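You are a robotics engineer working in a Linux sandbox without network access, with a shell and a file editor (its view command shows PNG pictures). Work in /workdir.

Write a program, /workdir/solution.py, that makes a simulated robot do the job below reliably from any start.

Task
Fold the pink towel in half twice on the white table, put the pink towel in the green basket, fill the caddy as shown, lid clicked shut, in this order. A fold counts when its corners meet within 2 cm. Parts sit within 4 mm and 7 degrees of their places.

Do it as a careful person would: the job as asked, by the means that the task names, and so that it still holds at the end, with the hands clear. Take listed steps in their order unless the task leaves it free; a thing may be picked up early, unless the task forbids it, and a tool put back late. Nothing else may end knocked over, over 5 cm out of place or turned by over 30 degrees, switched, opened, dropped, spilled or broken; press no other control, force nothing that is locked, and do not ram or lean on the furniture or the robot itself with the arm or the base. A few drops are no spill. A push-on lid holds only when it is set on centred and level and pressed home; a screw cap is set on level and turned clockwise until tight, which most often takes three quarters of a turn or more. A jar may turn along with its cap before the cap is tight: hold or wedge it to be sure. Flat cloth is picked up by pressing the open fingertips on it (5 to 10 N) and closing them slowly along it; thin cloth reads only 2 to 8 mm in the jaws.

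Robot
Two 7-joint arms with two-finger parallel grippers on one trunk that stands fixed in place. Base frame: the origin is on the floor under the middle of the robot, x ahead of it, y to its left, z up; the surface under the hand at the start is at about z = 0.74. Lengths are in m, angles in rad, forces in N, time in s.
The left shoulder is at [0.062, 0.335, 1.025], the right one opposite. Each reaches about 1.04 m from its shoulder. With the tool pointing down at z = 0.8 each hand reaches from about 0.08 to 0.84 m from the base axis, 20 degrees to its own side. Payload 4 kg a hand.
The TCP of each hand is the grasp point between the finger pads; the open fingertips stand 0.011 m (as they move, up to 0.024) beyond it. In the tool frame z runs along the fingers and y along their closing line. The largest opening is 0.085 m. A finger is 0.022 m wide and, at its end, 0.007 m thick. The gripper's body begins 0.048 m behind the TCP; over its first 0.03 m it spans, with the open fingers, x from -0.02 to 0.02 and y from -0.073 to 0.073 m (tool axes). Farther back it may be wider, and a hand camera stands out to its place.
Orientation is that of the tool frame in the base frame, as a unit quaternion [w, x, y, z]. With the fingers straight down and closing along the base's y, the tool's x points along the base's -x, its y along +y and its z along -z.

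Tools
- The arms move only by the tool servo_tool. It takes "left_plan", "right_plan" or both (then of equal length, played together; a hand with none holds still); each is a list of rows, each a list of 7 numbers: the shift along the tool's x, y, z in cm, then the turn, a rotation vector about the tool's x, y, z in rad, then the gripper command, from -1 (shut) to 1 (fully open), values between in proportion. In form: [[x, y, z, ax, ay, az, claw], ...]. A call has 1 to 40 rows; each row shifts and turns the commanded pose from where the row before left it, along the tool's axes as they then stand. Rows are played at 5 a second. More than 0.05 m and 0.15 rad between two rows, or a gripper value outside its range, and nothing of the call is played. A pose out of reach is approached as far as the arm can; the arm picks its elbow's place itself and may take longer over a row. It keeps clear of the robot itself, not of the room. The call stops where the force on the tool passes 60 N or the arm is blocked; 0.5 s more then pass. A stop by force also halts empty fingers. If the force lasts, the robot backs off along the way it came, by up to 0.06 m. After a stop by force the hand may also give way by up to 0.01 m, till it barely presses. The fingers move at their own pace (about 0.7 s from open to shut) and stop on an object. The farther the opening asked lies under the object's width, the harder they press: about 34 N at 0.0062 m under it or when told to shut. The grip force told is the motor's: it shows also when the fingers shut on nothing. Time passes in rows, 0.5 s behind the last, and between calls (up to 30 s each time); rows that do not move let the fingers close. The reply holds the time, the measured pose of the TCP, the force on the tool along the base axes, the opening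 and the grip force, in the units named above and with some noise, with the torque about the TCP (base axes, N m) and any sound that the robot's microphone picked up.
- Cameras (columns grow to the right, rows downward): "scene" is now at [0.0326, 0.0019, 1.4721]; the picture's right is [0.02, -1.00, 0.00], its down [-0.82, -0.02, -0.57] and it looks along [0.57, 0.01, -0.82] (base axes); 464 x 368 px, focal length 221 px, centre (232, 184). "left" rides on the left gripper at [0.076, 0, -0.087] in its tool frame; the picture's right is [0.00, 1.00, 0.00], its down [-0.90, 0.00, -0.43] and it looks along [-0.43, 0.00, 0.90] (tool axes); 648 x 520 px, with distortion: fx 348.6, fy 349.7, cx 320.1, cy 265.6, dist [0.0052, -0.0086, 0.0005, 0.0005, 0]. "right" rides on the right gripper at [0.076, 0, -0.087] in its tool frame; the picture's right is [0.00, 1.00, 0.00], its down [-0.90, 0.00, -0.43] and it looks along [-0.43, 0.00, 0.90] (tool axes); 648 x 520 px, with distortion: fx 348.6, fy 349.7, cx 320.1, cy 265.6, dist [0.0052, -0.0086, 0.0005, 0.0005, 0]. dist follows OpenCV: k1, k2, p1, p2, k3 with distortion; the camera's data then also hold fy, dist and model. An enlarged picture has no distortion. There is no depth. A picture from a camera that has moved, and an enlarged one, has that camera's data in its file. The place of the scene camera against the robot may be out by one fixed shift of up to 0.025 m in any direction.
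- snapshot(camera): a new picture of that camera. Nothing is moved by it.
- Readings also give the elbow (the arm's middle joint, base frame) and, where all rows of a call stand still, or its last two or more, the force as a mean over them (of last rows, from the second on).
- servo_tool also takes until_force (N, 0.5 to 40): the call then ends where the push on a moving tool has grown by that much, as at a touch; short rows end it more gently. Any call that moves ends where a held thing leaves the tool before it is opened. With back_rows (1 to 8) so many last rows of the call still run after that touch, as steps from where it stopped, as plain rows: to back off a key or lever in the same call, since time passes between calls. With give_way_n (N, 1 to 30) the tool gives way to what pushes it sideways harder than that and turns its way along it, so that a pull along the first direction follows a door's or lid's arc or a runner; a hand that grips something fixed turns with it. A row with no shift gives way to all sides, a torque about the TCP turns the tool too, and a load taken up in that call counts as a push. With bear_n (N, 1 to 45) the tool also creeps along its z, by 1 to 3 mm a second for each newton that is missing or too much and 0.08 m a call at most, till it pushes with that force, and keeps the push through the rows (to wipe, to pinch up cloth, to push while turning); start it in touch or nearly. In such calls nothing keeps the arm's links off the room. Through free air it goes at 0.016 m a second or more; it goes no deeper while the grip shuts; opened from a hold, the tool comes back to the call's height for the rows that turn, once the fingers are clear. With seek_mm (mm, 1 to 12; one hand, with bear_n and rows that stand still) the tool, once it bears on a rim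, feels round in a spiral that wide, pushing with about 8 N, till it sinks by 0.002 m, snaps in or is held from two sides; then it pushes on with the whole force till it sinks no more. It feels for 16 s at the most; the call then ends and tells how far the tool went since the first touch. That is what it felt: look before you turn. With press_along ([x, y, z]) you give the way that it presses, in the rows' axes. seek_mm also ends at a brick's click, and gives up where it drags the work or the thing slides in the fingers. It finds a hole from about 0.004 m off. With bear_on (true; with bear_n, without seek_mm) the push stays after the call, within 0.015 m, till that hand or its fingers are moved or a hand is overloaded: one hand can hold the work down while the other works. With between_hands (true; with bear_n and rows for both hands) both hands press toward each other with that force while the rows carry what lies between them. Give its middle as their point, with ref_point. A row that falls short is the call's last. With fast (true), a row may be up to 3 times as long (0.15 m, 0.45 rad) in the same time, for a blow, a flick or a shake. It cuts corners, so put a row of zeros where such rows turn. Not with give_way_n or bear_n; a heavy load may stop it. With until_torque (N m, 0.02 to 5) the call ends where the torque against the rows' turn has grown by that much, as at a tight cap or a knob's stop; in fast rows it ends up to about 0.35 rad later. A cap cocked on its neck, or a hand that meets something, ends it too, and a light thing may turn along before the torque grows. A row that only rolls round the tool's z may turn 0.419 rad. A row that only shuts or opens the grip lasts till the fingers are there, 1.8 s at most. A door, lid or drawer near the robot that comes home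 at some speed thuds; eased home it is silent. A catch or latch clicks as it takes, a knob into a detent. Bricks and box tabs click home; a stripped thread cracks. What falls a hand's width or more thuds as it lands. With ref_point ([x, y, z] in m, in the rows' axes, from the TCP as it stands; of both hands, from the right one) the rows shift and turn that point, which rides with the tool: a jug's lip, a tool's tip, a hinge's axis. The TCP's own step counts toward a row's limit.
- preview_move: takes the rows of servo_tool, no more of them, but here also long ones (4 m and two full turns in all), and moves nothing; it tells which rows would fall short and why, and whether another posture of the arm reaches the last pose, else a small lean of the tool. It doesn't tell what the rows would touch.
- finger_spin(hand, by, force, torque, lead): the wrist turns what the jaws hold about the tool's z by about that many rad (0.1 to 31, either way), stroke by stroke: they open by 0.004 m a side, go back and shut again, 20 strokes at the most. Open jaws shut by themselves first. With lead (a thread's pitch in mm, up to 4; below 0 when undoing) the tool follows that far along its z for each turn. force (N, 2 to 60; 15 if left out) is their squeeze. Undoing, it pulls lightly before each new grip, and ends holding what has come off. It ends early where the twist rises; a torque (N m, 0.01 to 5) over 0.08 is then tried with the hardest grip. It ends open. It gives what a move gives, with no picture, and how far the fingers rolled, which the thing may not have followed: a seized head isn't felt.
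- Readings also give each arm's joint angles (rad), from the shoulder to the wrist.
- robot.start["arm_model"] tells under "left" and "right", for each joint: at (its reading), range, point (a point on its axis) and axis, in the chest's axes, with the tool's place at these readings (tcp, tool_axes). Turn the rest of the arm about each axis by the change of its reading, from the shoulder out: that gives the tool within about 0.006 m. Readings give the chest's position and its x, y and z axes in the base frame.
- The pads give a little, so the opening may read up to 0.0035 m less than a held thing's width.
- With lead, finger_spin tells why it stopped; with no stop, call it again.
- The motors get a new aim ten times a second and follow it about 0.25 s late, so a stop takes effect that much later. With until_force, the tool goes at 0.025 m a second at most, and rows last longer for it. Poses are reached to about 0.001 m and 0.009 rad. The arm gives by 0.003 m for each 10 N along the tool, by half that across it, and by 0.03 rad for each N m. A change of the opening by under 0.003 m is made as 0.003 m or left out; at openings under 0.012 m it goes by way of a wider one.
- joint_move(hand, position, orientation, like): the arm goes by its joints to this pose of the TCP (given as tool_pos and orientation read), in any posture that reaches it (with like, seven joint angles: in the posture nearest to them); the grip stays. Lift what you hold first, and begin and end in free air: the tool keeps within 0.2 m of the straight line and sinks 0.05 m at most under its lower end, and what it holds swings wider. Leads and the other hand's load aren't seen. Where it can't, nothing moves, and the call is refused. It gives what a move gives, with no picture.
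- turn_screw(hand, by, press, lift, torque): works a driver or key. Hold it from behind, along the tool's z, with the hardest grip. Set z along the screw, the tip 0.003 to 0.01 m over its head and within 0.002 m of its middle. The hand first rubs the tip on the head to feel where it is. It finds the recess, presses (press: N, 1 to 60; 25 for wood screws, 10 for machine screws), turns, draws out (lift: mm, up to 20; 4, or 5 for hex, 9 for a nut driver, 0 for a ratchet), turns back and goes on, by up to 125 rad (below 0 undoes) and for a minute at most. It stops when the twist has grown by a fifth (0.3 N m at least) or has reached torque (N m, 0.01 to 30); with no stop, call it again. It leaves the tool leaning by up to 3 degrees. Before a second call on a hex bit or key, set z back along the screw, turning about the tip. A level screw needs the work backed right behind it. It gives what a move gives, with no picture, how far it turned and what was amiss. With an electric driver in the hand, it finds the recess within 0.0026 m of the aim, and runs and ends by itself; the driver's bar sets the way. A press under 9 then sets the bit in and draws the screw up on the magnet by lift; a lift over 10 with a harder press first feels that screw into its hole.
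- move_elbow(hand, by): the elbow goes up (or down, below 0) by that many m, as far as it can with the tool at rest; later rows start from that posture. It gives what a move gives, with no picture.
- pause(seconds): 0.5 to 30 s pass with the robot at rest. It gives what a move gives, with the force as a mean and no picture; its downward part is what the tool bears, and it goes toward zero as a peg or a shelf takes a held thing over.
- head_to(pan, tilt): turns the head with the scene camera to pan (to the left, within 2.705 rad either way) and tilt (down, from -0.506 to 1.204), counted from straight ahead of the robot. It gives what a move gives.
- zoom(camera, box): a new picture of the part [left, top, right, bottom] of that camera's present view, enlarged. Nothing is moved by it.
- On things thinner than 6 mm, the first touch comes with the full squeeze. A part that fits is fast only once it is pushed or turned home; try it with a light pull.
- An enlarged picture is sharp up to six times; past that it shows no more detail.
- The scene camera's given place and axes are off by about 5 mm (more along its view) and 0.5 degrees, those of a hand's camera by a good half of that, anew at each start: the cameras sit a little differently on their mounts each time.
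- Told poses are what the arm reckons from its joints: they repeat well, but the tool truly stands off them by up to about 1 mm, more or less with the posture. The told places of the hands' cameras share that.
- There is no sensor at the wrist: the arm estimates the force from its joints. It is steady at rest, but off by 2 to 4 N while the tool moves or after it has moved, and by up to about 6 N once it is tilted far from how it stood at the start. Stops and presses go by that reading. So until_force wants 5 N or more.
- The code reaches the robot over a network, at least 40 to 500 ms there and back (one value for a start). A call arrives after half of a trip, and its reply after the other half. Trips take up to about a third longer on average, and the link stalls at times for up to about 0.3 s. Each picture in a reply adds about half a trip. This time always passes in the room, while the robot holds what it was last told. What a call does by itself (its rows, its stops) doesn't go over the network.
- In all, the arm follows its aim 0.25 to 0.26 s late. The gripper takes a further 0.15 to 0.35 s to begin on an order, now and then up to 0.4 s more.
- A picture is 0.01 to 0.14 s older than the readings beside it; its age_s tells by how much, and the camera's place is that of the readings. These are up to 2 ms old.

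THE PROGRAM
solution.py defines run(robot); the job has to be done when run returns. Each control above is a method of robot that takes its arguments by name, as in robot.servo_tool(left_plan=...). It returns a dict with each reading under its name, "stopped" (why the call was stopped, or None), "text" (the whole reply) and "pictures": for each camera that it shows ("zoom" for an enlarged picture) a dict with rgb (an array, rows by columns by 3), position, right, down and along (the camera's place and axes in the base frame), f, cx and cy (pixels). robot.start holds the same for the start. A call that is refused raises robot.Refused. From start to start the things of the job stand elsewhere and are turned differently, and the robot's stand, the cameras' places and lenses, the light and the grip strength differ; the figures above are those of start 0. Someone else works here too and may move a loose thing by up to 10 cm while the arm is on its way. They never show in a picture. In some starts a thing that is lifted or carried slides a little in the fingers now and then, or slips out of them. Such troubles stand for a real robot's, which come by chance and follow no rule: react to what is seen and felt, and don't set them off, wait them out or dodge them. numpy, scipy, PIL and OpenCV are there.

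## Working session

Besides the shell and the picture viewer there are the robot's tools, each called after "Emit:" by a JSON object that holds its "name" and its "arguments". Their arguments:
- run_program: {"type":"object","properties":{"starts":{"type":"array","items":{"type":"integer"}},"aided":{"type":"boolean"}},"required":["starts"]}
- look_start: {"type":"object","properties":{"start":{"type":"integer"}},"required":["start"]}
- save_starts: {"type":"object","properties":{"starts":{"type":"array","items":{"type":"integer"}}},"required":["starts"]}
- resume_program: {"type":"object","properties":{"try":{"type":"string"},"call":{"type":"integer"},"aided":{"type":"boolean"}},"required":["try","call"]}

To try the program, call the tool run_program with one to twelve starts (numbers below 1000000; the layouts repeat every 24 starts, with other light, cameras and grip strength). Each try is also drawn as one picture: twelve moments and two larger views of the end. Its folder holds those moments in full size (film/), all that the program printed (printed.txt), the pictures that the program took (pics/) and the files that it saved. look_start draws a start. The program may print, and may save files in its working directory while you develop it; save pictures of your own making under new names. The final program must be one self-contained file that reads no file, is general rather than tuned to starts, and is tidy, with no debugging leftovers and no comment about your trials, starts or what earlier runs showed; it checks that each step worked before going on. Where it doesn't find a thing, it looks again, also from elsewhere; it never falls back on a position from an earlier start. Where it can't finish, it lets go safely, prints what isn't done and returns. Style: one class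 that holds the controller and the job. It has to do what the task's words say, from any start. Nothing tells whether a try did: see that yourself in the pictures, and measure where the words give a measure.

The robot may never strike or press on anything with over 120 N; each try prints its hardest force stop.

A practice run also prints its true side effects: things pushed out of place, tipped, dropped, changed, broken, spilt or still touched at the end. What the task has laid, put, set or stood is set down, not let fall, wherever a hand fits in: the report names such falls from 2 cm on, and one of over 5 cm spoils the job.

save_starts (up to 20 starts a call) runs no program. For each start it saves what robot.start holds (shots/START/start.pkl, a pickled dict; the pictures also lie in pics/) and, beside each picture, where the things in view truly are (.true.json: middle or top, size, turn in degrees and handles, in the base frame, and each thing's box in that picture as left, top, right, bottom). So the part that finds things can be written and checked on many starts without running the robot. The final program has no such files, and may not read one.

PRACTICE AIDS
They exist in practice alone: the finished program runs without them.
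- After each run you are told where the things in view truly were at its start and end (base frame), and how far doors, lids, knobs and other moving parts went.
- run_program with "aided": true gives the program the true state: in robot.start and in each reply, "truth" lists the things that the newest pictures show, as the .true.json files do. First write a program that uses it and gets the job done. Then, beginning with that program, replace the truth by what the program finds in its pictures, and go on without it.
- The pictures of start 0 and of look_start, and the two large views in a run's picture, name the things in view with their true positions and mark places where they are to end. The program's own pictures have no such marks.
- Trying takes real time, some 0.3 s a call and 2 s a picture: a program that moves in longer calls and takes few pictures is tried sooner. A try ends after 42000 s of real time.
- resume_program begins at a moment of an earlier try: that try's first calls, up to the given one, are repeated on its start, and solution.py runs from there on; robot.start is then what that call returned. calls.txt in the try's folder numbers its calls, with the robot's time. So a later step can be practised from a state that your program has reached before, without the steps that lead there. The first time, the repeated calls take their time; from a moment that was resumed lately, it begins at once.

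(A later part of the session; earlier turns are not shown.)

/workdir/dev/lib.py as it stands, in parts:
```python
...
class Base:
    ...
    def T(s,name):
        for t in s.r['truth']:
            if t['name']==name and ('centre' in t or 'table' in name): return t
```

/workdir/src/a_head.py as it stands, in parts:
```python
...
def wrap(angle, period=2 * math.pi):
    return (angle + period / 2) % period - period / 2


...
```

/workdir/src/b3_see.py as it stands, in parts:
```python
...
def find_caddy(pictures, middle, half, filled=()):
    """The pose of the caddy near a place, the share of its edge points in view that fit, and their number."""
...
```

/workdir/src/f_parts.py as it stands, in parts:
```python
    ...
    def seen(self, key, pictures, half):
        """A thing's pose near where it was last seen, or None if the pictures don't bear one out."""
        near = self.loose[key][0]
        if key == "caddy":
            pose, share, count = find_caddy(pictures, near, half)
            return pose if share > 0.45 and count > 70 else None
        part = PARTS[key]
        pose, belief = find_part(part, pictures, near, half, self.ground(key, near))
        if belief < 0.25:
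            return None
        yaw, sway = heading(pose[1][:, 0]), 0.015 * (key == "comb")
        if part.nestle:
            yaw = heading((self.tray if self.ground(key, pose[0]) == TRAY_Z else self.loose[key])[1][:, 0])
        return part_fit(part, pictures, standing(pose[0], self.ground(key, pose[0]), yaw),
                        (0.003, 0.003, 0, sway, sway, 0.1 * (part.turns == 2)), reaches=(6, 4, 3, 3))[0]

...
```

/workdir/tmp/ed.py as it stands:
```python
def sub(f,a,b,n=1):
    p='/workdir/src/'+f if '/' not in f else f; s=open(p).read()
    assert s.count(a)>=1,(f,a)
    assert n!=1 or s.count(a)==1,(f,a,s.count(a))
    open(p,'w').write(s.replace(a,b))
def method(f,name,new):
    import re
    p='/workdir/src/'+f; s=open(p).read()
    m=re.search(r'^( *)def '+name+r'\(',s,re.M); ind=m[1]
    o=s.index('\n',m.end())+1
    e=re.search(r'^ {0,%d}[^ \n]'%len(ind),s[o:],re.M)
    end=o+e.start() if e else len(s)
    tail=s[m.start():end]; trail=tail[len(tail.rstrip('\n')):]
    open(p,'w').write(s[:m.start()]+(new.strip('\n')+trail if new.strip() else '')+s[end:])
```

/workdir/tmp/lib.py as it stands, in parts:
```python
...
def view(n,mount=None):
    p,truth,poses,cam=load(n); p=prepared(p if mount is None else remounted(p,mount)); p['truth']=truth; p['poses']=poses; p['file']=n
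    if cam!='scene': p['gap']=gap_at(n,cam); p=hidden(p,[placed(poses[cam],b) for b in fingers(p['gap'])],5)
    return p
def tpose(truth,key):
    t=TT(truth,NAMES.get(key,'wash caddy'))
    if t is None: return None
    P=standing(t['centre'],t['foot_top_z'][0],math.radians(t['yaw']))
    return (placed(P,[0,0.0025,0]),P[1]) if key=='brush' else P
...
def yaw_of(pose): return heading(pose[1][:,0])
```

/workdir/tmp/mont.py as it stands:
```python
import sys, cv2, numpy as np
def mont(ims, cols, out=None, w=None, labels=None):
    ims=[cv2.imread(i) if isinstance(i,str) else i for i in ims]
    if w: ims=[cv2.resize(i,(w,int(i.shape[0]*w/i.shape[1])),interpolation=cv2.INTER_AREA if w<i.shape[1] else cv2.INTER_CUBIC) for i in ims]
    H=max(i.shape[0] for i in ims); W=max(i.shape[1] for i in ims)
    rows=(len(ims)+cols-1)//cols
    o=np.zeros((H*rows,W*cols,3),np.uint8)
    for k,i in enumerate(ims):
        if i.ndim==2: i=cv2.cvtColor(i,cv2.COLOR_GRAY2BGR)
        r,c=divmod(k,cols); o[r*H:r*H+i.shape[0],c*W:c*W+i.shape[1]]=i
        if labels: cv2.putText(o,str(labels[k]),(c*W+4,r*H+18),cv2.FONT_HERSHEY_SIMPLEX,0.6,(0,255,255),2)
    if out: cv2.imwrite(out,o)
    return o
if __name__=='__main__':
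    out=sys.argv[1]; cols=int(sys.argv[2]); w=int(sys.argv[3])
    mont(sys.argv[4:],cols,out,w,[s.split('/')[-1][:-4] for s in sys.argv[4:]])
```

```bash
cd /workdir && cat dev/dbg.py dev/flip.py dev/h9.py dev/h8.py dev/h6.py dev/build.sh tmp/lib.py tmp/tl.sh tmp/fl.sh
```

```text
import os, time, pickle, sys, traceback
LAYOUTS=np.array([[0.473, 0.22, 0.521, -0.319], [0.479, 0.34, 0.529, -0.356], [0.424, 0.423, 0.453, -0.273], [0.515, 0.506, 0.549, -0.132], [0.473, 0.264, 0.532, -0.273], [0.392, 0.378, 0.427, -0.282], [0.507, 0.388, 0.559, -0.274], [0.416, 0.31, 0.47, -0.32], [0.522, 0.251, 0.573, -0.357], [0.505, 0.333, 0.561, -0.355], [0.456, 0.418, 0.503, -0.248], [0.463, 0.36, 0.52, -0.316], [0.409, 0.326, 0.462, -0.325], [0.516, 0.428, 0.586, -0.244], [0.489, 0.419, 0.509, -0.261], [0.416, 0.336, 0.494, -0.355], [0.527, 0.295, 0.544, -0.336], [0.41, 0.602, 0.479, -0.041], [0.526, 0.603, 0.554, 0.016], [0.451, 0.39, 0.517, -0.307], [0.462, 0.342, 0.523, -0.31], [0.527, 0.315, 0.56, -0.353], [0.53, 0.296, 0.573, -0.362], [0.386, 0.478, 0.422, -0.144]])

NAMES={'dish':'blue soap dish','soap':'yellow soap','lid':'soap dish lid','mug':'red tooth mug','tube':'toothpaste tube','comb':'wooden comb','brush':'orange toothbrush','caddy':'wash caddy'}
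HT={'dish':.0195,'soap':.027,'lid':.023,'mug':.088,'tube':.124,'comb':.15,'brush':.178,'caddy':.036}
def fmt(v):
    if isinstance(v,SimpleNamespace): return '<'+' '.join(k+'='+fmt(x) for k,x in vars(v).items() if k in('tip','angle','flaw','inward','space','neighbour'))+'>'
    if isinstance(v,dict): return '{'+' '.join('%s:%s'%(k,fmt(x)) for k,x in list(v.items())[:4])+'}' if 'rgb' not in v else 'pic'
    if isinstance(v,(list,tuple)): return '('+' '.join(fmt(x) for x in v[:5])+')'
    if isinstance(v,np.ndarray): return '['+' '.join('%.4g'%round(x,4) for x in v.ravel())+']' if v.size<=6 else 'A'
    if isinstance(v,float): return '%.4g'%v
    return 'f' if callable(v) else str(v)
class Dev(Job):
    def __init__(s,robot):
        s.t0=time.time(); s.calls=0; s.logf=open('log.txt','w'); s.depth=0; s.known={}; s.state=dict(robot.start)
        if 'scene' not in robot.start.get('pictures',{}): robot.start['pictures']=robot.snapshot(camera='scene')['pictures']; s.calls=1
        super().__init__(robot); s.note(robot.start)
        for h in HANDS:
            if s.state[h+'_opening']<0.083: s.opening[h]=0. if s.state[h+'_gripper_force']>3 else s.state[h+'_opening']
        try:
            v=[*s.known['green basket']['centre'][:2],*s.known['grey toiletries tray']['centre'][:2]]; s.layout=int(np.argmin(np.linalg.norm(LAYOUTS-v,axis=1)))
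        except KeyError: s.layout=-1
    def note(s,r):
        for t in r.get('truth') or []:
            if 'centre' in t: s.known[t['name']]={**t,'call':s.calls}
    def log(s,*a):
        print('[%d %.0fs r%.0f]'%(s.calls,s.state['time'],time.time()-s.t0),' '*s.depth,*[fmt(x) for x in a],file=s.logf,flush=True)
    def T(s,key):
        t=s.known.get(NAMES.get(key,key)); return t if t and t['call']>=s.calls-1 else None
    def err(s,key,pose):
        t=s.T(key)
        if t is None or pose is None: return 'n/a'
        c=placed(pose,[0,-0.0025*(key=='brush'),HT[key]/2])
        return 'err%s yaw%.0f tilt%.1f/%d'%(fmt(((c-t['centre'])*1000).round(1)),math.degrees(wrap(heading(pose[1][:,0])-math.radians(t['yaw']),math.pi)),math.degrees(math.acos(min(pose[1][2,2],1))),t['tilt'])
    def call(s,name,**k):
        s.calls+=1; r=super().call(name,**k); s.note(r)
        if name in ('snapshot','zoom'):
            f=sys._getframe(1)
            while f.f_code.co_name in('picture','look','overview','wrapped','<listcomp>','<dictcomp>','see_towel'): f=f.f_back
            p=r['pictures']['zoom' if name=='zoom' else k['camera']]; os.makedirs('my',exist_ok=True); n='my/%03d_%s'%(s.calls,f.f_code.co_name)
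            cv2.imwrite(n+'.png',p['rgb'][:,:,::-1]); pickle.dump(({a:v for a,v in p.items() if a!='rgb'},r.get('truth'),{h:s.pose(h) for h in HANDS},k['camera']),open(n+'.pkl','wb'))
            t=s.T('pink towel')
            if t and not s.filled and s.caddy is None and t['call']==s.calls: s.log('TOWEL',' '.join(fmt(np.array(c)) for c in t['own_corners']),'open',t.get('lies_open'),'top',t.get('top_z'),'SPREAD',max(math.dist(a[:2],b[:2]) for a in t['own_corners'] for b in t['own_corners']))
        else:
            with open('moves.pkl','ab') as f: pickle.dump((s.calls,name,k,None,{a:b for a,b in r.items() if a not in ('pictures','truth')}),f)
        extra=[l for l in r['text'].split('\n') if not l.startswith(('left_','right_','chest','head','time','taken','left joints allow','right joints allow','stops so far','hardest press')) and 'cx and cy' not in l]
        if extra: s.log('>',name,' | '.join(e[:110] for e in extra))
        return r
    def snap(s,tag=None):
        if s.lane is not None: s.overview(s.lane.middle,0.3)
def traced(name,after=None):
    f=getattr(Job,name)
    def wrapped(s,*a,**k):
        if not after: s.log(name,*[x for x in a if not isinstance(x,tuple)])
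        s.depth+=1
        try: r=f(s,*a,**k)
        except Exception as e: s.depth-=1; s.log('!!',name,repr(e)); raise
        s.depth-=1
        if after: s.log(name,*after(s,r,*a,**k))
        return r
    setattr(Dev,name,wrapped)
for n in 'survey clear_lane set_aside move_caddy pick insert press_lid fill lift_towel lift_anywhere hang_anew spread_out hang_and_lay first_fold second_fold put_in_basket slide_basket hands_free let_go'.split(): traced(n)
traced('find_basket',lambda s,r,*a:(s.basket,s.T('green basket') and s.T('green basket')['centre']))
traced('mark_lane',lambda s,r:(s.lane.left,s.lane.right,s.lane.front,s.lane.middle))
traced('find_parts',lambda s,r,*a:('missing',r,'; '.join(k+' '+s.err(k,p) for k,p in s.loose.items())))
traced('seen',lambda s,r,key,*a:(key,s.err(key,r)))
traced('best_grip',lambda s,r,key:(key,r))
traced('close_in',lambda s,r,key,a:(key,a,'->',r,s.tips('right')))
traced('still_there',lambda s,r,key,p,b:(key,r,s.err(key,p)))
traced('measure_caddy',lambda s,r:(s.err('caddy',s.caddy),s.mount['right']*1000))
traced('in_hand',lambda s,r,key,h:(key,'held',r[0][0],'same' if r[0] is h else '','gap',s.gap('right'),s.err(key,composed(s.pose('right'),r[0])),'| caddy',s.err('caddy',s.caddy),'| foot',composed(s.pose('right'),r[0])[0][2]-TABLE_Z))
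traced('check_seat',lambda s,r,key,b:(key,s.err(key,seated(PARTS[key],s.caddy))))
traced('take_corners',lambda s,r,c,*a,**k:(r,'gaps',[s.gap(h) for h in c],[s.tips(h) for h in c]))
traced('seen_anew',lambda s,r,h,c,z:(h,c.tip,'->',r))
traced('gather',lambda s,r,hands,w:([s.gap(h) for h in hands],[s.tips(h) for h in hands]))
traced('carry',lambda s,r,w,*a:([s.gap(h) for h in w[0]],[s.tips(h) for h in w[0]]))
traced('near_corners',lambda s,r:(r,))
traced('trail',lambda s,r,*a:(r[1][:3],))
traced('upper_corner',lambda s,r:(r,))
traced('folded_shape',lambda s,r,*a:([c.tip for c in r.values()],))
def guarded(s,f):
    try: f()
    except Exception as e: s.log('END',traceback.format_exc()); print('END',repr(e))
def K(s): return np.array(s.known['pink towel']['own_corners'])
def name_corners(s):
    c=K(s); o=np.argsort(-c[:,1]); l=sorted(o[:2],key=lambda i:c[i,2]); r=o[2:]
    adj={0:3,3:0,1:2,2:1}; pair={0:1,1:0,2:3,3:2}
    s.ids=[l[0],l[1],adj[l[1]],adj[l[0]]] if pair[l[0]]==l[1] and 0 else [l[0],l[1],pair[l[1]],pair[l[0]]] if adj[l[0]]==l[1] and 0 else [l[0],l[1],*([adj[l[1]],adj[l[0]]] if pair[l[0]]==l[1] else [pair[l[1]],pair[l[0]]])]
def spread(c): return max(math.dist(a[:2],b[:2]) for a in c for b in c)
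def report(s,tag,look=True):
    if look: s.overview(s.lane.middle+[-.03,.02],0.17)
    c=K(s)[s.ids]; s.log('##',tag,'A',c[0],'D C B',*[((x-c[0])*1000).round() for x in c[1:]],'spread %.0f'%(1000*spread(c)))
    return c

def lower_half(s,half,tag):
    """The lying half's near left corner, its heading, and its width up to the crease at both ends."""
    picture=s.picture('right'); ahead=way(half.yaw); over=across(ahead)
    edge=border(picture,half.corner+0.015*ahead,half.corner+0.14*ahead,half.doubt,0.747)
    if edge is None: s.log('no edge'); return None
    half.yaw=heading(edge[1]-edge[0]); ahead=way(half.yaw); over=across(ahead); half.corner=edge[0]-0.015*ahead; half.doubt=0.02
    near=border(picture,half.corner-0.12*over,half.corner,0.025,0.745)
    if near is not None: half.corner=half.corner+ahead*((near.mean(0)-half.corner)@ahead)
    crease=border(picture,edge[1]-0.135*over,edge[0]-0.135*over,0.045,0.754)
    W=None if crease is None else (edge-crease[::-1])@over
    s.log('lag',tag,half.corner,'yaw',half.yaw,'W',None if W is None else W*1000,'near',near is not None)
    return W
def twist(s,swing=math.pi/4,zend=0.764,zs=0.795,short=0.08,bite=0.019,fwd=0.055,delta=-0.003,last=0.024,o1=0.016,o2=0.025):
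    shape = s.folded_shape(TOWEL * [0.5, 1], CLOTH_Z + 0.004)
    s.facing = {"left": math.pi, "right": 0.0}
    s.take_corners({hand: shape[SIDE[hand], -1] for hand in HANDS}, SimpleNamespace(**{**vars(GRABS["double"]),'bite':bite}))
    st = {hand: (s.tips(hand), *yaw_and_lean(s.pose(hand)[1])) for hand in HANDS}
    over = unit(sum(side[1] * corner.tip for side, corner in shape.items())); yaw0=heading(over)-math.pi/2
    half=SimpleNamespace(corner=shape[-1,1].tip-0.02*over,yaw=yaw0,doubt=0.04)
    want=np.array([math.dist(shape[k,1].tip,shape[k,-1].tip)/2+delta for k in (-1,1)]); s.log('want',want)
    X={h:(st[h][0][:2]-shape[-1,-1].tip)@way(yaw0)-0.004*SIDE[h] for h in HANDS}; Y={h:short for h in HANDS}
    def W(hand,along,z,share=1,opening=0.,apart=0.):
        tips,yaw,lean=st[hand]; ahead=way(half.yaw)
        if hand=='right': lean=lean+min(1,2*share)*(0.3*ahead-lean)
        return s.reaching(hand,at(half.corner+(X[hand]+apart*SIDE[hand])*ahead+(along-Y[hand])*across(ahead),z),yaw+(half.yaw-yaw0+SIDE[hand]*swing)*share,lean,opening)
    a0=short-(half.corner-st['right'][0][:2])@over
    s.carry([{h:W(h,a,z,k) for h in HANDS} for a,z,k in ((a0+0.015,.77,0),(a0+.055,.8,.3),(-.04,.81,.7),(-.012,zs+.005,1))],0.02)
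    lower_half(s,half,'first')
    for i in range(3):
        s.carry([{h:W(h,0,zs) for h in HANDS}],0.015)
        w=lower_half(s,half,'servo'); report(s,'servo',False)
        if w is None: break
        e=np.clip(2*(w-want),-.02,.02)
        if np.abs(e).max()<0.005 or i==2: break
        Y['right']-=e[0]; Y['left']-=e[1]; s.log('more',Y)
    s.carry([{h:W(h,last,zend) for h in HANDS}],0.01)
    lower_half(s,SimpleNamespace(**vars(half)),'held'); report(s,'held',False)
    s.follow({h:[W(h,last+.001,zend,1,o1)] for h in HANDS},rest=2)
    s.follow({h:[W(h,last+fwd/2,zend+.005,1,o2),W(h,last+fwd,zend+.025,1,o2+.01),W(h,last+fwd,zend+.1,1,o2+.01,.01)] for h in HANDS},step=0.01)
    lower_half(s,half,'end'); report(s,'end',False)
RUN=int(os.getcwd().split('/')[-1].split('_')[0]) if os.getcwd().split('/')[-1][:3].isdigit() else 0
def run(robot):
    s=Dev(robot)
    s.lane=SimpleNamespace(left=.2035,right=-.205,front=.395,middle=np.array([.545,.0335])); s.basket=(np.array([.505,.336]),np.array([.218,.247]),.07); s.scene_shift=np.array([.003,.006])
    V=[dict()]
    def go():
        s.snap(); name_corners(s); report(s,'fold1'); v=V[(RUN-41)%len(V)]; s.log('##',str(v))
        twist(s,**v); s.park(*HANDS); report(s,'final')
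    guarded(s,go)
def K(s): return np.array(s.known['pink towel']['own_corners'])
def name_corners(s):
    c=K(s); o=np.argsort(-c[:,1]); l=sorted(o[:2],key=lambda i:c[i,2]); r=sorted(o[2:],key=lambda i:c[i,2])
    s.ids=[l[0],l[1],r[1],r[0]]
def spread(c): return max(math.dist(a[:2],b[:2]) for a in c for b in c)
def report(s,tag):
    c=K(s)[s.ids]; s.log('##',tag,[int(i) for i in s.ids],'A',c[0],'D C B',*[((x-c[0])*1000).round() for x in c[1:]],'spread %.0f'%(1000*spread(c)))
    return c
def nudge(s,hand,spot,by,yaw,width=0.036,force=6):
    P=lambda xy,z,o:s.reaching(hand,at(xy,z),yaw,opening=o)
    s.follow({hand:[P(spot,0.83,width),P(spot,0.795,width)]})
    s.follow({hand:[P(spot,0.742,width)]},step=0.004,until_force=force)
    z=s.tips(hand)[2]
    s.gather([hand],width); s.log('pinched z',z,'gap',s.gap(hand))
    s.follow({hand:[P(spot+[0,-0.005],z+0.03,0.),P(spot+by+[0,-0.004],z+0.03,0.),P(spot+by,z+0.018,0.)]},step=0.01)
    s.follow({hand:[P(spot+by,z+0.018,width*0.5),P(spot+by,z+0.02,width+0.01)]},rest=2)
    s.follow({hand:[P(spot+by,z+0.07,width+0.01)]},step=0.02)
def views(s,tag):
    s.park(*HANDS); s.overview(K(s)[s.ids][0][:2]+[0.05,-0.04],0.12)
    t=K(s)[s.ids][0][:2]
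    s.look('left',at(t+[0.015,-0.015],0.755),0.21,math.pi/2,0.0)
    s.follow({'left':[s.reaching('left',at(t+[0.0,0.1],0.81),math.pi/2,opening=FULL_OPENING)]}); s.picture('left')
    return report(s,tag)
def run(robot):
    s=Dev(robot); s.log('layout',s.layout)
    n=[0,0]; again=s.hang_anew; second=s.second_fold; put=s.put_in_basket
    def limited(*a):
        n[0]+=1
        if s.state['time']>950: raise SystemError('enough')
        return again(*a)
    def second2():
        s.park(*HANDS); s.overview(s.lane.middle-[0.04,0],0.17); name_corners(s); report(s,'fold1')
        second(); c=views(s,'fold2'); n[1]+=1
        for i in range(2):
            if not 0.015<spread(c)<0.06: break
            by=c[:2,:2].mean(0)-c[2:,:2].mean(0)+[-0.003,0.002]
            s.log('## by',by*1000); nudge(s,'left',c[3,:2]+[0.026,-0.02],by,math.pi/2); c=views(s,'nudged')
        if s.state['time']<650: raise RuntimeError('next sample')
    def put2(shape):
        put(shape); s.look('left',at(s.basket[0]+[-0.05,0.04],0.76),0.25,math.pi/2,0.0); s.park('left'); s.overview(s.basket[0],0.17); report(s,'basket'); raise SystemError('done')
    s.hang_anew=limited; s.put_in_basket=put2; s.second_fold=second2
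    guarded(s,s.work)
def run(robot):
    s=Dev(robot); s.log('layout',s.layout)
    n=[0]; again=s.hang_anew; put=s.put_in_basket
    def limited(*a):
        n[0]+=1
        if n[0]>2: raise SystemError('enough')
        return again(*a)
    def put2(shape):
        put(shape); s.look('left',at(s.basket[0],0.76),0.3,0.0); s.park('left'); s.overview(s.basket[0],0.17)
    s.hang_anew=limited; s.put_in_basket=put2
    guarded(s,s.work)
    if s.caddy is not None:
        s.look('right',s.caddy[0]+0.05*UP,0.35,0.0)
        for key in s.filled: s.log('FINAL',key,s.err(key,seated(PARTS[key],s.caddy)))
#!/bin/bash
cd /workdir; if [ $# -gt 0 ]; then (cat src/[a-y]*_*.py dev/dbg.py; echo "TAG='$(date +%s)'"; cat "$@") > solution.py; else cat src/*.py > solution.py; fi; python3 -m py_compile solution.py
import sys,glob,pickle,json,os
sys.path.insert(0,'/workdir/tmp')
src=''.join(open(f).read() for f in sorted(glob.glob('/workdir/src/[a-y]*_*.py')))
exec(compile(src,'src','exec'))
np.set_printoptions(precision=4,suppress=True,linewidth=200)
def load(n):
    n=n.rsplit('.',1)[0] if n.endswith(('.png','.pkl')) else n
    c,truth,poses,cam=pickle.load(open(n+'.pkl','rb')); c=dict(c); c['rgb']=np.ascontiguousarray(cv2.imread(n+'.png')[:,:,::-1]); return c,truth,poses,cam
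def TT(truth,name):
    for t in truth or []:
        if t['name']==name and ('centre' in t or 'table' in name): return t
def save(n,rgb): cv2.imwrite(n,np.ascontiguousarray(rgb[:,:,::-1]) if rgb.ndim==3 else rgb)
def mont(ims,cols,w=None):
    ims=[np.dstack([i]*3) if i.ndim==2 else i for i in ims]
    if w: ims=[cv2.resize(i,(w,int(i.shape[0]*w/i.shape[1])),interpolation=cv2.INTER_AREA) for i in ims]
    H=max(i.shape[0] for i in ims); W=max(i.shape[1] for i in ims); rows=-(-len(ims)//cols); o=np.zeros((rows*H,cols*W,3),np.uint8)
    for k,i in enumerate(ims): o[k//cols*H:k//cols*H+i.shape[0],k%cols*W:k%cols*W+i.shape[1]]=i
    return o
def label(im,t,y=14,c=(255,255,0)):
    im=np.ascontiguousarray(im); cv2.putText(im,str(t),(3,y),0,0.5,c,1,cv2.LINE_AA); return im
NAMES={'dish':'blue soap dish','soap':'yellow soap','lid':'soap dish lid','mug':'red tooth mug','tube':'toothpaste tube','comb':'wooden comb','brush':'orange toothbrush'}
_mv={}
def gap_at(n,hand):
    d=n.split('/my/')[0]; k=int(n.split('/my/')[1].split('_')[0])
    if d not in _mv:
        L=[]; f=open(d+'/moves.pkl','rb')
        while True:
            try: L.append(pickle.load(f))
            except EOFError: break
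        _mv[d]=L
    return [m for m in _mv[d] if m[0]<k][-1][4][hand+'_opening']
def view(n,mount=None):
    p,truth,poses,cam=load(n); p=prepared(p if mount is None else remounted(p,mount)); p['truth']=truth; p['poses']=poses; p['file']=n
    if cam!='scene': p['gap']=gap_at(n,cam); p=hidden(p,[placed(poses[cam],b) for b in fingers(p['gap'])],5)
    return p
def tpose(truth,key):
    t=TT(truth,NAMES.get(key,'wash caddy'))
    if t is None: return None
    P=standing(t['centre'],t['foot_top_z'][0],math.radians(t['yaw']))
    return (placed(P,[0,0.0025,0]),P[1]) if key=='brush' else P
def draw(p,items):
    im=p['rgb'].copy(); im[p['open']<0.5]=im[p['open']<0.5]//2+np.array([60,0,60],np.uint8)
    for key,pose in items:
        if pose is None: continue
        if key=='caddy':
            for u,v in project(p,placed(pose,CADDY_EDGES[0])): cv2.circle(im,(int(u*8),int(v*8)),6,(255,0,0),-1,cv2.LINE_AA,3)
        else:
            for pc in PARTS[key].pieces: cv2.polylines(im,[cv2.convexHull((project(p,placed(pose,pc))*8).astype(np.int32))],True,(0,255,255),1,cv2.LINE_AA,3)
    return im
def yaw_of(pose): return heading(pose[1][:,0])
#!/bin/bash
# towel log: tl.sh run from to
awk -v a=$2 -v b=$3 '{n=substr($1,2)+0; if(n>=a&&n<=b)print}' runs/$1/log.txt | grep -v -e best_grip -e 'seen caddy' -e still_there -e gather | sed -E 's/ r[0-9]+\]/]/; s/inward=\[[^]]*\] //g; s/(flaw=0\.[0-9]{4})[0-9]*/\1/g; s/  +/ /g; s/ open [0-9.]+ top/ top/' | awk '{k=$0; sub(/^\[[^]]*\]/,"",k); if(!(k in S)||k!~/TOWEL/)print; S[k]=1}' | cut -c1-${4:-190}
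#!/bin/bash
cd /workdir; for r in "$@"; do grep '##\|slid\|!!\| > \|lag\|more\|END' runs/${r}_start*/log.txt | sed -E 's/^.*r[0-9]+\] +//' | grep -v 'fold1\|## mid\|## servo' | cut -c1-130; done; python3 tmp/mont.py tmp/m.png 4 360 $(for r in "$@"; do ls runs/${r}_start*/my/*.png | tail -4; done)
```

```bash
cd /workdir && for d in runs/036_start*; do echo == $d; grep '##\|!!\|END' $d/log.txt | sed -E 's/ r[0-9]+\]/]/; s/  +/ /g; s/RuntimeError//' | grep -v '## by' | cut -c1-150; done
```

```text
== runs/036_start1
[95 227s] ## fold1 (2 1 0 3) A [0.411 0.106 0.743] D C B [5 -7 6] [29 -241 25] [33 -256 0] spread 258
[122 288s] ## fold2 (2 1 0 3) A [0.4 0.098 0.743] D C B [5 -3 6] [11 11 14] [13 -46 32] spread 57
[137 330s] ## nudged (2 1 0 3) A [0.396 0.111 0.743] D C B [4 -9 7] [12 10 13] [0 -37 4] spread 49
[152 371s] ## nudged (2 1 0 3) A [0.389 0.117 0.743] D C B [3 -8 7] [12 9 15] [-10 -36 2] spread 50
[266 680s] ## fold1 (3 0 1 2) A [0.431 0.138 0.743] D C B [9 -7 11] [-22 -232 33] [-17 -258 0] spread 259
[293 733s] ## fold2 (3 0 1 2) A [0.433 0.157 0.743] D C B [7 -6 9] [9 -4 51] [-16 -70 46] spread 72
[315 786s] ## basket (3 0 1 2) A [0.418 0.407 0.747] D C B [5 0 8] [-16 -11 36] [0 -222 2] spread 222
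[315 786s] END Traceback (most recent call last):
== runs/036_start13
[136 327s] ## fold1 (2 1 0 3) A [0.448 0.185 0.743] D C B [4 -1 17] [24 -235 12] [40 -256 0] spread 259
[163 390s] ## fold2 (2 1 0 3) A [0.47 0.2 0.743] D C B [5 2 14] [22 17 24] [4 -119 30] spread 137
[191 461s] !! carry ('the towel slipped')
[299 753s] ## fold1 (2 1 0 3) A [0.447 0.187 0.747] D C B [1 3 10] [18 -237 9] [35 -252 -1] spread 257
[326 812s] ## fold2 (2 1 0 3) A [0.439 0.163 0.746] D C B [0 4 6] [-8 -13 9] [4 -19 15] spread 23
[341 858s] ## nudged (2 1 0 3) A [0.438 0.171 0.745] D C B [1 2 7] [-8 -13 10] [-3 -17 17] spread 19
[356 903s] ## nudged (2 1 0 3) A [0.436 0.175 0.745] D C B [0 3 6] [-9 -12 9] [-5 -12 18] spread 17
[378 967s] ## basket (2 1 0 3) A [0.418 0.482 0.748] D C B [2 4 8] [-7 -18 4] [-5 -21 12] spread 26
[378 967s] END Traceback (most recent call last):
== runs/036_start17
[108 229s] !! pick ('the caddy could not be gripped')
[108 229s] !! move_caddy ('the caddy could not be gripped')
== runs/036_start2
[136 291s] ## fold1 (2 1 0 3) A [0.358 0.193 0.743] D C B [6 13 4] [7 -231 6] [25 -258 0] spread 272
[163 342s] ## fold2 (2 1 0 3) A [0.352 0.177 0.743] D C B [4 18 4] [6 12 21] [5 -14 25] spread 32
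[178 378s] ## nudged (2 1 0 3) A [0.349 0.189 0.743] D C B [6 15 1] [5 16 12] [-6 -9 16] spread 27
[193 413s] ## nudged (2 1 0 3) A [0.351 0.198 0.743] D C B [5 16 3] [4 13 13] [-16 -16 6] spread 38
[221 477s] !! carry ('the towel slipped')
[312 708s] !! seen_anew ("the towel's corner is gone")
[312 708s] !! take_corners ("the towel's corner is gone")
[312 708s] !! spread_out ("the towel's corner is gone")
[364 844s] ## fold1 (0 3 2 1) A [0.436 0.21 0.743] D C B [-4 15 35] [-71 -212 8] [-68 -243 0] spread 266
[391 896s] ## fold2 (0 3 2 1) A [0.392 0.212 0.743] D C B [41 18 4] [23 17 9] [16 -19 21] spread 45
[406 936s] ## nudged (0 3 2 1) A [0.392 0.215 0.743] D C B [41 17 5] [23 11 3] [3 -11 8] spread 47
[421 975s] ## nudged (0 3 2 1) A [0.387 0.214 0.743] D C B [41 17 5] [22 12 3] [4 2 8] spread 44
[443 1031s] ## basket (0 3 2 1) A [0.369 0.515 0.753] D C B [28 -12 16] [9 -5 25] [-11 -7 24] spread 39
[443 1031s] END Traceback (most recent call last):
== runs/036_start21
[114 270s] ## fold1 (2 1 0 3) A [0.465 0.08 0.745] D C B [6 -2 6] [21 -239 21] [29 -257 -2] spread 259
[141 326s] ## fold2 (2 1 0 3) A [0.459 0.098 0.745] D C B [6 1 6] [18 14 14] [39 -7 44] spread 40
[156 363s] ## nudged (2 1 0 3) A [0.456 0.106 0.744] D C B [5 1 6] [3 11 12] [2 -19 29] spread 30
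[171 400s] ## nudged (2 1 0 3) A [0.447 0.11 0.744] D C B [5 1 5] [-3 10 11] [-6 -22 26] spread 32
[363 928s] ## fold1 (1 2 3 0) A [0.487 0.114 0.743] D C B [0 2 12] [-35 -236 8] [-25 -256 4] spread 259
[390 984s] ## fold2 (1 2 3 0) A [0.522 0.149 0.743] D C B [2 4 6] [9 8 18] [22 -17 32] spread 29
[405 1020s] ## nudged (1 2 3 0) A [0.538 0.15 0.743] D C B [3 4 6] [10 8 18] [11 -11 22] spread 19
[420 1058s] ## nudged (1 2 3 0) A [0.551 0.152 0.743] D C B [3 4 6] [10 7 18] [8 -10 21] spread 17
[442 1114s] ## basket (1 2 3 0) A [0.461 0.371 0.753] D C B [-22 -11 -2] [-25 -13 8] [-18 -33 20] spread 38
[442 1114s] END Traceback (most recent call last):
== runs/036_start22
[81 189s] !! carry ('the towel slipped')
[81 189s] !! trail ('the towel slipped')
[426 1098s] ## fold1 (0 3 2 1) A [0.481 0.115 0.745] D C B [11 10 1] [-23 -231 4] [-13 -258 -2] spread 269
[427 1098s] !! folded_shape ('the fold is not even')
[427 1098s] !! second_fold ('the fold is not even')
[427 1098s] END Traceback (most recent call last):
== runs/036_start7
[125 298s] ## fold1 (2 1 0 3) A [0.34 0.084 0.743] D C B [5 6 7] [21 -233 8] [30 -257 0] spread 264
[152 368s] ## fold2 (2 1 0 3) A [0.33 0.068 0.744] D C B [3 9 7] [16 20 14] [29 -1 29] spread 29
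[167 407s] ## nudged (2 1 0 3) A [0.327 0.068 0.744] D C B [3 10 6] [16 20 14] [11 -6 22] spread 26
[182 445s] ## nudged (2 1 0 3) A [0.321 0.072 0.743] D C B [3 9 6] [16 17 13] [-14 -32 0] spread 57
[365 941s] ## fold1 (1 2 0 3) A [0.386 0.122 0.745] D C B [9 10 32] [-25 -258 1] [-38 -226 1] spread 270
[392 1001s] ## fold2 (1 2 0 3) A [0.376 0.111 0.744] D C B [10 24 2] [47 34 21] [24 27 6] spread 58
[407 1039s] ## nudged (1 2 0 3) A [0.364 0.118 0.744] D C B [11 24 0] [-4 -1 22] [-12 -6 1] spread 38
[422 1076s] ## nudged (1 2 0 3) A [0.366 0.134 0.744] D C B [12 22 1] [-8 -1 10] [-14 -3 -1] spread 36
[425 1084s] !! folded_shape ('the fold is not even')
[425 1084s] END Traceback (most recent call last):
== runs/036_start8
[50 101s] !! seen_anew ("the towel's corner is gone")
[50 101s] !! take_corners ("the towel's corner is gone")
[56 114s] !! seen_anew ("the towel's corner is gone")
[56 114s] !! take_corners ("the towel's corner is gone")
[113 238s] !! pick ('the caddy could not be gripped')
[113 238s] !! move_caddy ('the caddy could not be gripped')
```

```bash
cd /workdir && ls runs/036_start8/my | head -60; grep -n 'caddy' runs/036_start8/log.txt | head -30 | cut -c1-200
```

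```text
004_turn_head.pkl
004_turn_head.png
005_sight.pkl
005_sight.png
007_turn_head.pkl
007_turn_head.png
008_sight.pkl
008_sight.png
010_find_basket.pkl
010_find_basket.png
012_find_parts.pkl
012_find_parts.png
014_find_parts.pkl
014_find_parts.png
016_turn_head.pkl
016_turn_head.png
019_locate.pkl
019_locate.png
024_close_in.pkl
024_close_in.png
027_still_there.pkl
027_still_there.png
045_find_basket.pkl
045_find_basket.png
047_lift_towel.pkl
047_lift_towel.png
050_seen_anew.pkl
050_seen_anew.png
053_lift_towel.pkl
053_lift_towel.png
056_seen_anew.pkl
056_seen_anew.png
059_lift_towel.pkl
059_lift_towel.png
069_locate.pkl
069_locate.png
073_close_in.pkl
073_close_in.png
077_locate.pkl
077_locate.png
081_close_in.pkl
081_close_in.png
085_locate.pkl
085_locate.png
089_close_in.pkl
089_close_in.png
093_locate.pkl
093_locate.png
097_close_in.pkl
097_close_in.png
101_locate.pkl
101_locate.png
105_close_in.pkl
105_close_in.png
109_locate.pkl
109_locate.png
113_close_in.pkl
113_close_in.png
49:[65 141s r448]  move_caddy
50:[65 141s r448]   pick caddy
51:[65 141s r448]     best_grip caddy <angle=0 space=0.01 neighbour=>
53:[69 148s r489]     seen caddy err[-2.3 -4 -1.9] yaw1 tilt0.0/0
54:[69 148s r489]     best_grip caddy <angle=0 space=0.01 neighbour=>
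56:[73 155s r536]     seen caddy n/a
57:[73 155s r536]    close_in caddy 0 -> None [0.6467 -0.1096 0.8187]
58:[73 155s r536]     best_grip caddy <angle=0 space=0.01 neighbour=>
60:[77 163s r584]     seen caddy err[-1.4 -4.5 -2] yaw1 tilt0.0/0
61:[77 163s r584]     best_grip caddy <angle=0 space=0.01 neighbour=>
63:[81 172s r633]     seen caddy n/a
64:[81 172s r633]    close_in caddy 0 -> None [0.6487 -0.1106 0.8193]
65:[81 172s r634]     best_grip caddy <angle=0 space=0.01 neighbour=>
67:[85 180s r696]     seen caddy err[-1.7 -4.3 -2.1] yaw1 tilt0.0/0
68:[85 180s r696]     best_grip caddy <angle=0 space=0.01 neighbour=>
70:[89 189s r764]     seen caddy n/a
71:[89 189s r764]    close_in caddy 0.004 -> None [0.649 -0.1114 0.8196]
72:[89 189s r764]     best_grip caddy <angle=0 space=0.01 neighbour=>
74:[93 197s r824]     seen caddy err[-1.6 -4.4 -1.8] yaw1 tilt0.0/0
75:[93 197s r824]     best_grip caddy <angle=0 space=0.01 neighbour=>
77:[97 205s r893]     seen caddy n/a
78:[97 205s r893]    close_in caddy -0.004 -> None [0.6487 -0.11 0.8194]
79:[97 205s r893]     best_grip caddy <angle=0 space=0.01 neighbour=>
81:[101 213s r964]     seen caddy err[-1.7 -4.4 -1.7] yaw1 tilt0.0/0
82:[101 213s r964]     best_grip caddy <angle=0 space=0.01 neighbour=>
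84:[105 222s r1038]     seen caddy n/a
85:[105 222s r1038]    close_in caddy 0 -> None [0.6491 -0.1099 0.8192]
86:[105 222s r1038]     best_grip caddy <angle=0 space=0.01 neighbour=>
88:[109 230s r1111]     seen caddy err[-1.5 -4.2 -2.1] yaw1 tilt0.0/0
89:[109 230s r1111]     best_grip caddy <angle=0 space=0.01 neighbour=>
```

```bash
cd /workdir && python3 tmp/mont.py tmp/m.png 3 460 runs/036_start8/my/{069_locate,073_close_in,050_seen_anew,047_lift_towel}.png $(ls runs/036_start17/my/*close_in.png | tail -1) $(ls runs/036_start17/my/*locate.png | tail -1); grep -n 'caddy' runs/036_start17/log.txt | head -12 | cut -c1-200; cat > tmp/t20.py <<'E'
exec(open('/workdir/tmp/lib.py').read())
for a,b in (('runs/036_start8/my/069_locate','runs/036_start8/my/073_close_in'),):
    p,q=view(a),view(b); T=tpose(p['truth'],'caddy'); print(T[0],yaw_of(T))
    for ps in ([p],[q],[p,q]):
        pose,share,count=find_caddy(ps,T[0],0.015); print(pose[0]-T[0],wrap(yaw_of(pose)-yaw_of(T),math.pi),share,count)
E
python3 tmp/t20.py
```

```text
35:[45 105s r366]  move_caddy
36:[45 105s r366]   pick caddy
37:[45 105s r366]     best_grip caddy <angle=0 space=0.01 neighbour=>
39:[49 112s r427]     seen caddy err[0.9 2 -2.2] yaw-0 tilt0.0/0
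40:[49 112s r427]     best_grip caddy <angle=0 space=0.01 neighbour=>
42:[53 120s r511]     seen caddy n/a
43:[53 120s r511]    close_in caddy 0 -> None [0.5303 0.274 0.8214]
44:[53 120s r511]     best_grip caddy <angle=0 space=0.01 neighbour=>
46:[57 129s r586]     seen caddy err[1 2.5 -2.5] yaw-0 tilt0.0/0
47:[57 129s r586]     best_grip caddy <angle=0 space=0.01 neighbour=>
49:[61 138s r669]     seen caddy err[1.1 2.4 -2.9] yaw-0 tilt0.0/0
50:[61 138s r669]     best_grip caddy <angle=0 space=0.01 neighbour=>
[ 0.65  -0.106  0.74 ] 0.1919862177193762
[-0.0023 -0.004  -0.002 ] 0.012449512432797905 1.0 251
[-0.0052 -0.0004 -0.0022] 0.009762095590242659 0.9770642201834863 213
[-0.0027 -0.0016  0.0021] 0.006240441135001218 0.45670995670995673 211
```

View /workdir/tmp/m.png

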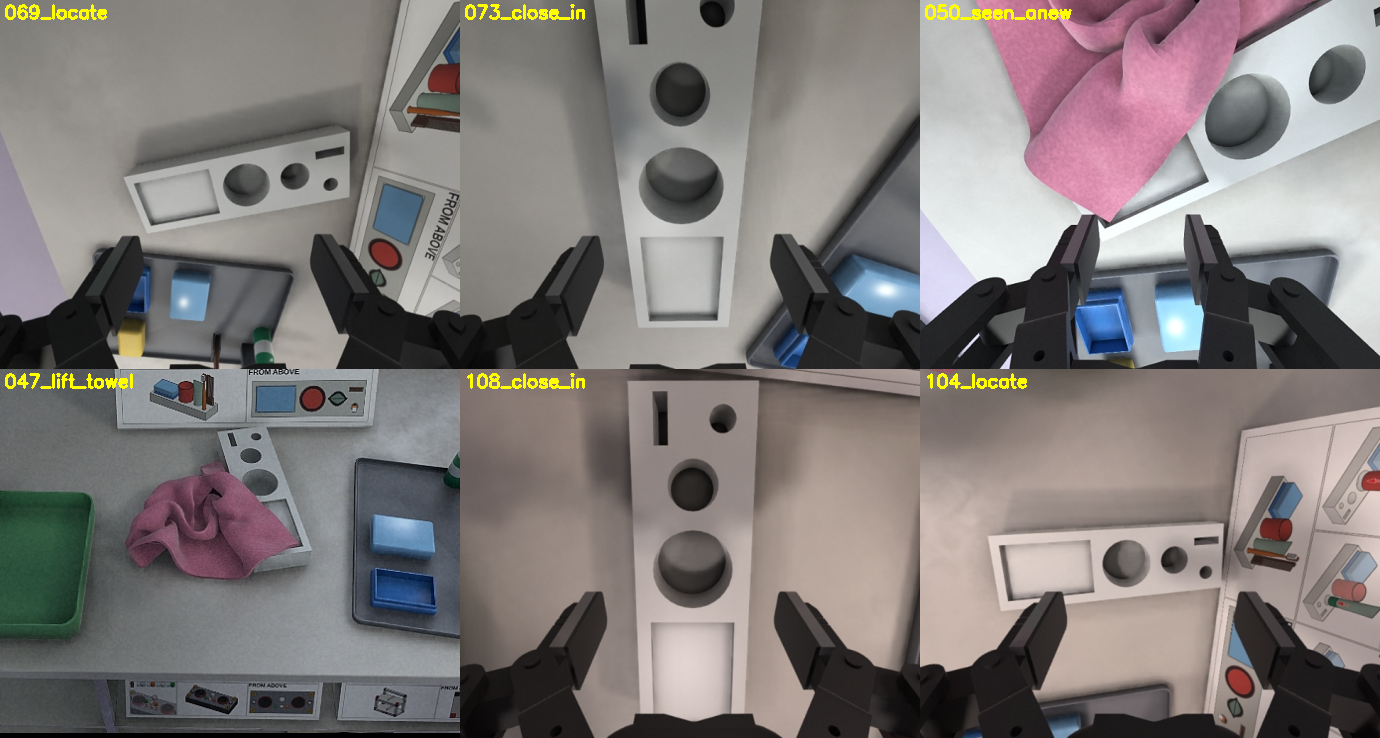

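```bash
cd /workdir && python3 - <<'E'
exec(open('tmp/ed.py').read())
sub('src/f_parts.py','find_caddy(pictures, near, half)','find_caddy(pictures[-1:], near, half)')
E
bash tmp/tl.sh 036_start21 171 340 170 | grep -v 'TOWEL\|let_go\|seen_anew' | head -70; ls runs/036_start21/my | grep png | awk -F_ '$1>171 && $1<340' | tr '\n' ' '
```

```text
[171 400s] ## nudged (2 1 0 3) A [0.447 0.11 0.744] D C B [5 1 5] [-3 10 11] [-6 -22 26] spread 32
[171 400s] hang_anew False
[179 417s] lift_anywhere A
[183 426s] > servo_tool stopped in row 7 (left hand): the force on the tool changed by as much as was asked; the commanded pose now li
[184 435s] take_corners {left:<tip=[0.5275 0.0505] inward=[0 -1]>} gaps (0.0061) ([0.5277 0.0503 0.7601])
[185 438s] carry (0.004) ([0.4972 0.1987 1.19])
[186 444s] carry (0.004) ([0.538 0.0899 0.799])
[187 444s] trail (<tip=[0.5457 -0.1596] angle=1.937 flaw=0.0003> <tip=[0.4912 -0.1186] angle=1.845 flaw=0.0003> <tip=[0.6296 -0.0994] angle=1.564 flaw=0.0009>)
[189 447s] lift_towel [0.5421 -0.1562]
[198 476s] take_corners {left:<tip=[0.5391 -0.1616] angle=1.937 flaw=0.0005>} gaps (0.0067) ([0.5399 -0.1432 0.7435])
[199 484s] carry (0.0061) ([0.4953 0.1991 1.188])
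[201 492s] > move_elbow left hand out of reach, approached as far as the arm can: row 1
[201 492s] carry (0.0057) ([0.5369 0.2301 0.9307])
[202 492s] trail (<tip=[0.5677 0.0054] angle=1.6 flaw=0.0003> <tip=[0.4851 0.0618] angle=2.017 flaw=0.0009> <tip=[0.4761 0.1754] angle=2.037 flaw=0.0008>)
[203 496s] carry (0.0057) ([0.4973 0.1999 1.19])
[204 501s] carry (0.0057) ([0.5363 0.2288 0.9291])
[205 501s] trail (<tip=[0.5791 0.0094] angle=1.644 flaw=0.0004> <tip=[0.4802 0.0663] angle=2.033 flaw=0.0006>)
[206 505s] carry (0.0057) ([0.4964 0.2002 1.191])
[206 505s] hang_anew False
[210 515s] carry (0.0057) ([0.4968 0.1999 1.19])
[211 520s] carry (0.0057) ([0.5379 0.0919 0.7995])
[212 520s] trail (<tip=[0.5704 -0.1895] angle=1.586 flaw=0.0003> <tip=[0.4714 -0.1318] angle=2.162 flaw=0.0004> <tip=[0.4401 -0.0043] angle=1.837 flaw=0.0010>)
[217 530s] lift_anywhere A
[221 540s] > servo_tool stopped in row 8 (left hand): the force on the tool changed by as much as was asked; the commanded pose now li
[222 544s] take_corners {left:<tip=[0.5314 -0.0307] inward=[0 -1]>} gaps (0.0048) ([0.5326 -0.0309 0.7573])
[223 547s] carry (0.0044) ([0.4958 0.2007 1.189])
[224 552s] carry (0.0044) ([0.5379 0.091 0.7991])
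[225 552s] trail (<tip=[0.547 -0.0447] angle=2.021 flaw=0.0016> <tip=[0.5867 -0.0337] angle=2.101 flaw=0.0006> <tip=[0.4315 0.0286] angle=1.322 flaw=0.0009>)
[230 562s] lift_anywhere A
[234 572s] > servo_tool stopped in row 8 (left hand): the force on the tool changed by as much as was asked; the commanded pose now li
[235 576s] take_corners {left:<tip=[0.5439 0.0549] inward=[0 -1]>} gaps (0.008) ([0.5447 0.0538 0.7599])
[236 580s] carry (0.0071) ([0.4962 0.1982 1.187])
[237 585s] carry (0.0067) ([0.5361 0.0916 0.7989])
[238 585s] trail (<tip=[0.5565 0.0016] angle=1.868 flaw=0.0014> <tip=[0.4564 0.0204] angle=1.537 flaw=0.0004> <tip=[0.6094 0.0305] angle=1.249 flaw=0.0025>)
[243 594s] lift_anywhere A
[247 604s] > servo_tool stopped in row 6 (left hand): the force on the tool changed by as much as was asked; the commanded pose now li
[248 608s] take_corners {left:<tip=[0.5324 0.0895] inward=[0 -1]>} gaps (0.0088) ([0.5322 0.0898 0.7634])
[249 612s] carry (0.008) ([0.4961 0.2 1.187])
[250 617s] carry (0.0067) ([0.5351 0.09 0.8001])
[251 617s] trail (<tip=[0.5712 -0.0013] angle=1.466 flaw=0.0020> <tip=[0.4249 0.0149] angle=1.482 flaw=0.0003> <tip=[0.6215 0.0305] angle=1.156 flaw=0.0018>)
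[253 621s] lift_towel [0.5701 -0.0052]
[262 640s] take_corners {left:<tip=[0.5947 0.0195] angle=0.8986 flaw=0.0011>} gaps (0.012) ([0.5799 0.0308 0.7459])
[263 648s] carry (0.0067) ([0.4971 0.2008 1.184])
[264 654s] carry (0.0063) ([0.5365 0.231 0.9292])
[265 654s] trail (<tip=[0.4477 0.0928] angle=0.8745 flaw=0.0027> <tip=[0.4275 0.18] angle=1.551 flaw=0.0006> <tip=[0.777 0.2667] angle=1.151 flaw=0.0017>)
[266 658s] carry (0.0063) ([0.4974 0.1993 1.191])
[267 664s] carry (0.0061) ([0.537 0.2295 0.9294])
[268 664s] trail (<tip=[0.4334 0.0906] angle=0.9348 flaw=0.0022> <tip=[0.4327 0.1803] angle=1.884 flaw=0.0004> <tip=[0.769 0.2671] angle=1.087 flaw=0.0022>)
[269 668s] carry (0.0061) ([0.4969 0.1987 1.19])
[269 668s] hang_anew False
[273 676s] carry (0.0061) ([0.4955 0.2005 1.189])
[274 681s] carry (0.0053) ([0.5383 0.0902 0.7998])
[275 681s] trail (<tip=[0.4373 -0.1234] angle=1.294 flaw=0.0009> <tip=[0.5048 -0.0884] angle=2.126 flaw=0.0018> <tip=[0.4356 0.0661] angle=1.786 flaw=0.0009>)
[280 693s] lift_anywhere A
[284 703s] > servo_tool stopped in row 7 (left hand): the force on the tool changed by as much as was asked; the commanded pose now li
[285 712s] take_corners {left:<tip=[0.4858 0.0143] inward=[0 -1]>} gaps (0.0076) ([0.4865 0.0147 0.7514])
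[286 716s] carry (0.0071) ([0.4988 0.1982 1.188])
[287 721s] carry (0.0067) ([0.5367 0.0901 0.8007])
[288 721s] trail (<tip=[0.4923 -0.0424] angle=1.694 flaw=0.0006> <tip=[0.6009 0.0075] angle=1.978 flaw=0.0006> <tip=[0.6193 0.0645] angle=1.639 flaw=0.0017>)
[293 731s] lift_anywhere A
[297 741s] > servo_tool stopped in row 6 (left hand): the force on the tool changed by as much as was asked; the commanded pose now li
[298 750s] take_corners {left:<tip=[0.5286 0.0565] inward=[0 -1]>} gaps (0.0057) ([0.5294 0.0563 0.7638])
[299 754s] carry (0.0027) ([0.4995 0.1989 1.189])
[300 760s] carry (0.0027) ([0.5367 0.0886 0.801])
[301 760s] trail (<tip=[0.5356 -0.1085] angle=1.538 flaw=0.0005> <tip=[0.4795 -0.0592] angle=1.562 flaw=0.0016> <tip=[0.6129 -0.0563] angle=1.673 flaw=0.0012>)
[303 764s] lift_towel [0.5371 -0.1052]
[312 793s] take_corners {left:<tip=[0.562 -0.1091] angle=1.65 flaw=0.0004>} gaps (0.0061) ([0.5645 -0.0905 0.7436])
[313 802s] carry (0.0036) ([0.4979 0.2004 1.186])
[315 808s] > move_elbow left hand out of reach, approached as far as the arm can: row 1
[315 808s] carry (0.0036) ([0.5383 0.2298 0.93])
179_hang_anew.png 187_trail.png 192_lift_towel.png 195_seen_anew.png 202_trail.png 205_trail.png 212_trail.png 217_hang_anew.png 225_trail.png 230_hang_anew.png 238_trail.png 243_hang_anew.png 251_trail.png 256_lift_towel.png 259_seen_anew.png 265_trail.png 268_trail.png 275_trail.png 280_hang_anew.png 288_trail.png 293_hang_anew.png 301_trail.png 306_lift_towel.png 309_seen_anew.png 316_trail.png 319_seen_anew.png 325_upper_corner.png 331_seen_anew.png 336_near_corners.png 
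```

```bash
cd /workdir && python3 tmp/mont.py tmp/m.png 5 300 runs/036_start21/my/{179,187,195,202,212,217,225,238,251,259,265,288,301,309,316}_*.png; grep -h TOWEL runs/036_start21/log.txt | grep '^\[\(187\|202\|212\|316\) ' | sed -E 's/ r[0-9]+\]/]/' | cut -c1-170
```

```text
[187 444s]    TOWEL [0.482 0.009 0.745] [0.627 -0.098 0.746] [0.511 -0.09 0.743] [0.536 0.089 0.743] open 0.29 top 0.818 SPREAD 0.208
[202 492s]   TOWEL [0.499 0.123 0.743] [0.55 0.25 0.852] [0.53 0.185 0.743] [0.57 0.008 0.75] open 0.29 top 0.945 SPREAD 0.2428
[212 520s]    TOWEL [0.5 -0.083 0.743] [0.518 0.084 0.743] [0.524 -0.005 0.742] [0.57 -0.183 0.753] open 0.36 top 0.813 SPREAD 0.272
[316 808s]   TOWEL [0.532 0.186 0.743] [0.546 0.239 0.92] [0.487 0.099 0.743] [0.567 -0.068 0.748] open 0.39 top 0.939 SPREAD 0.3077
```

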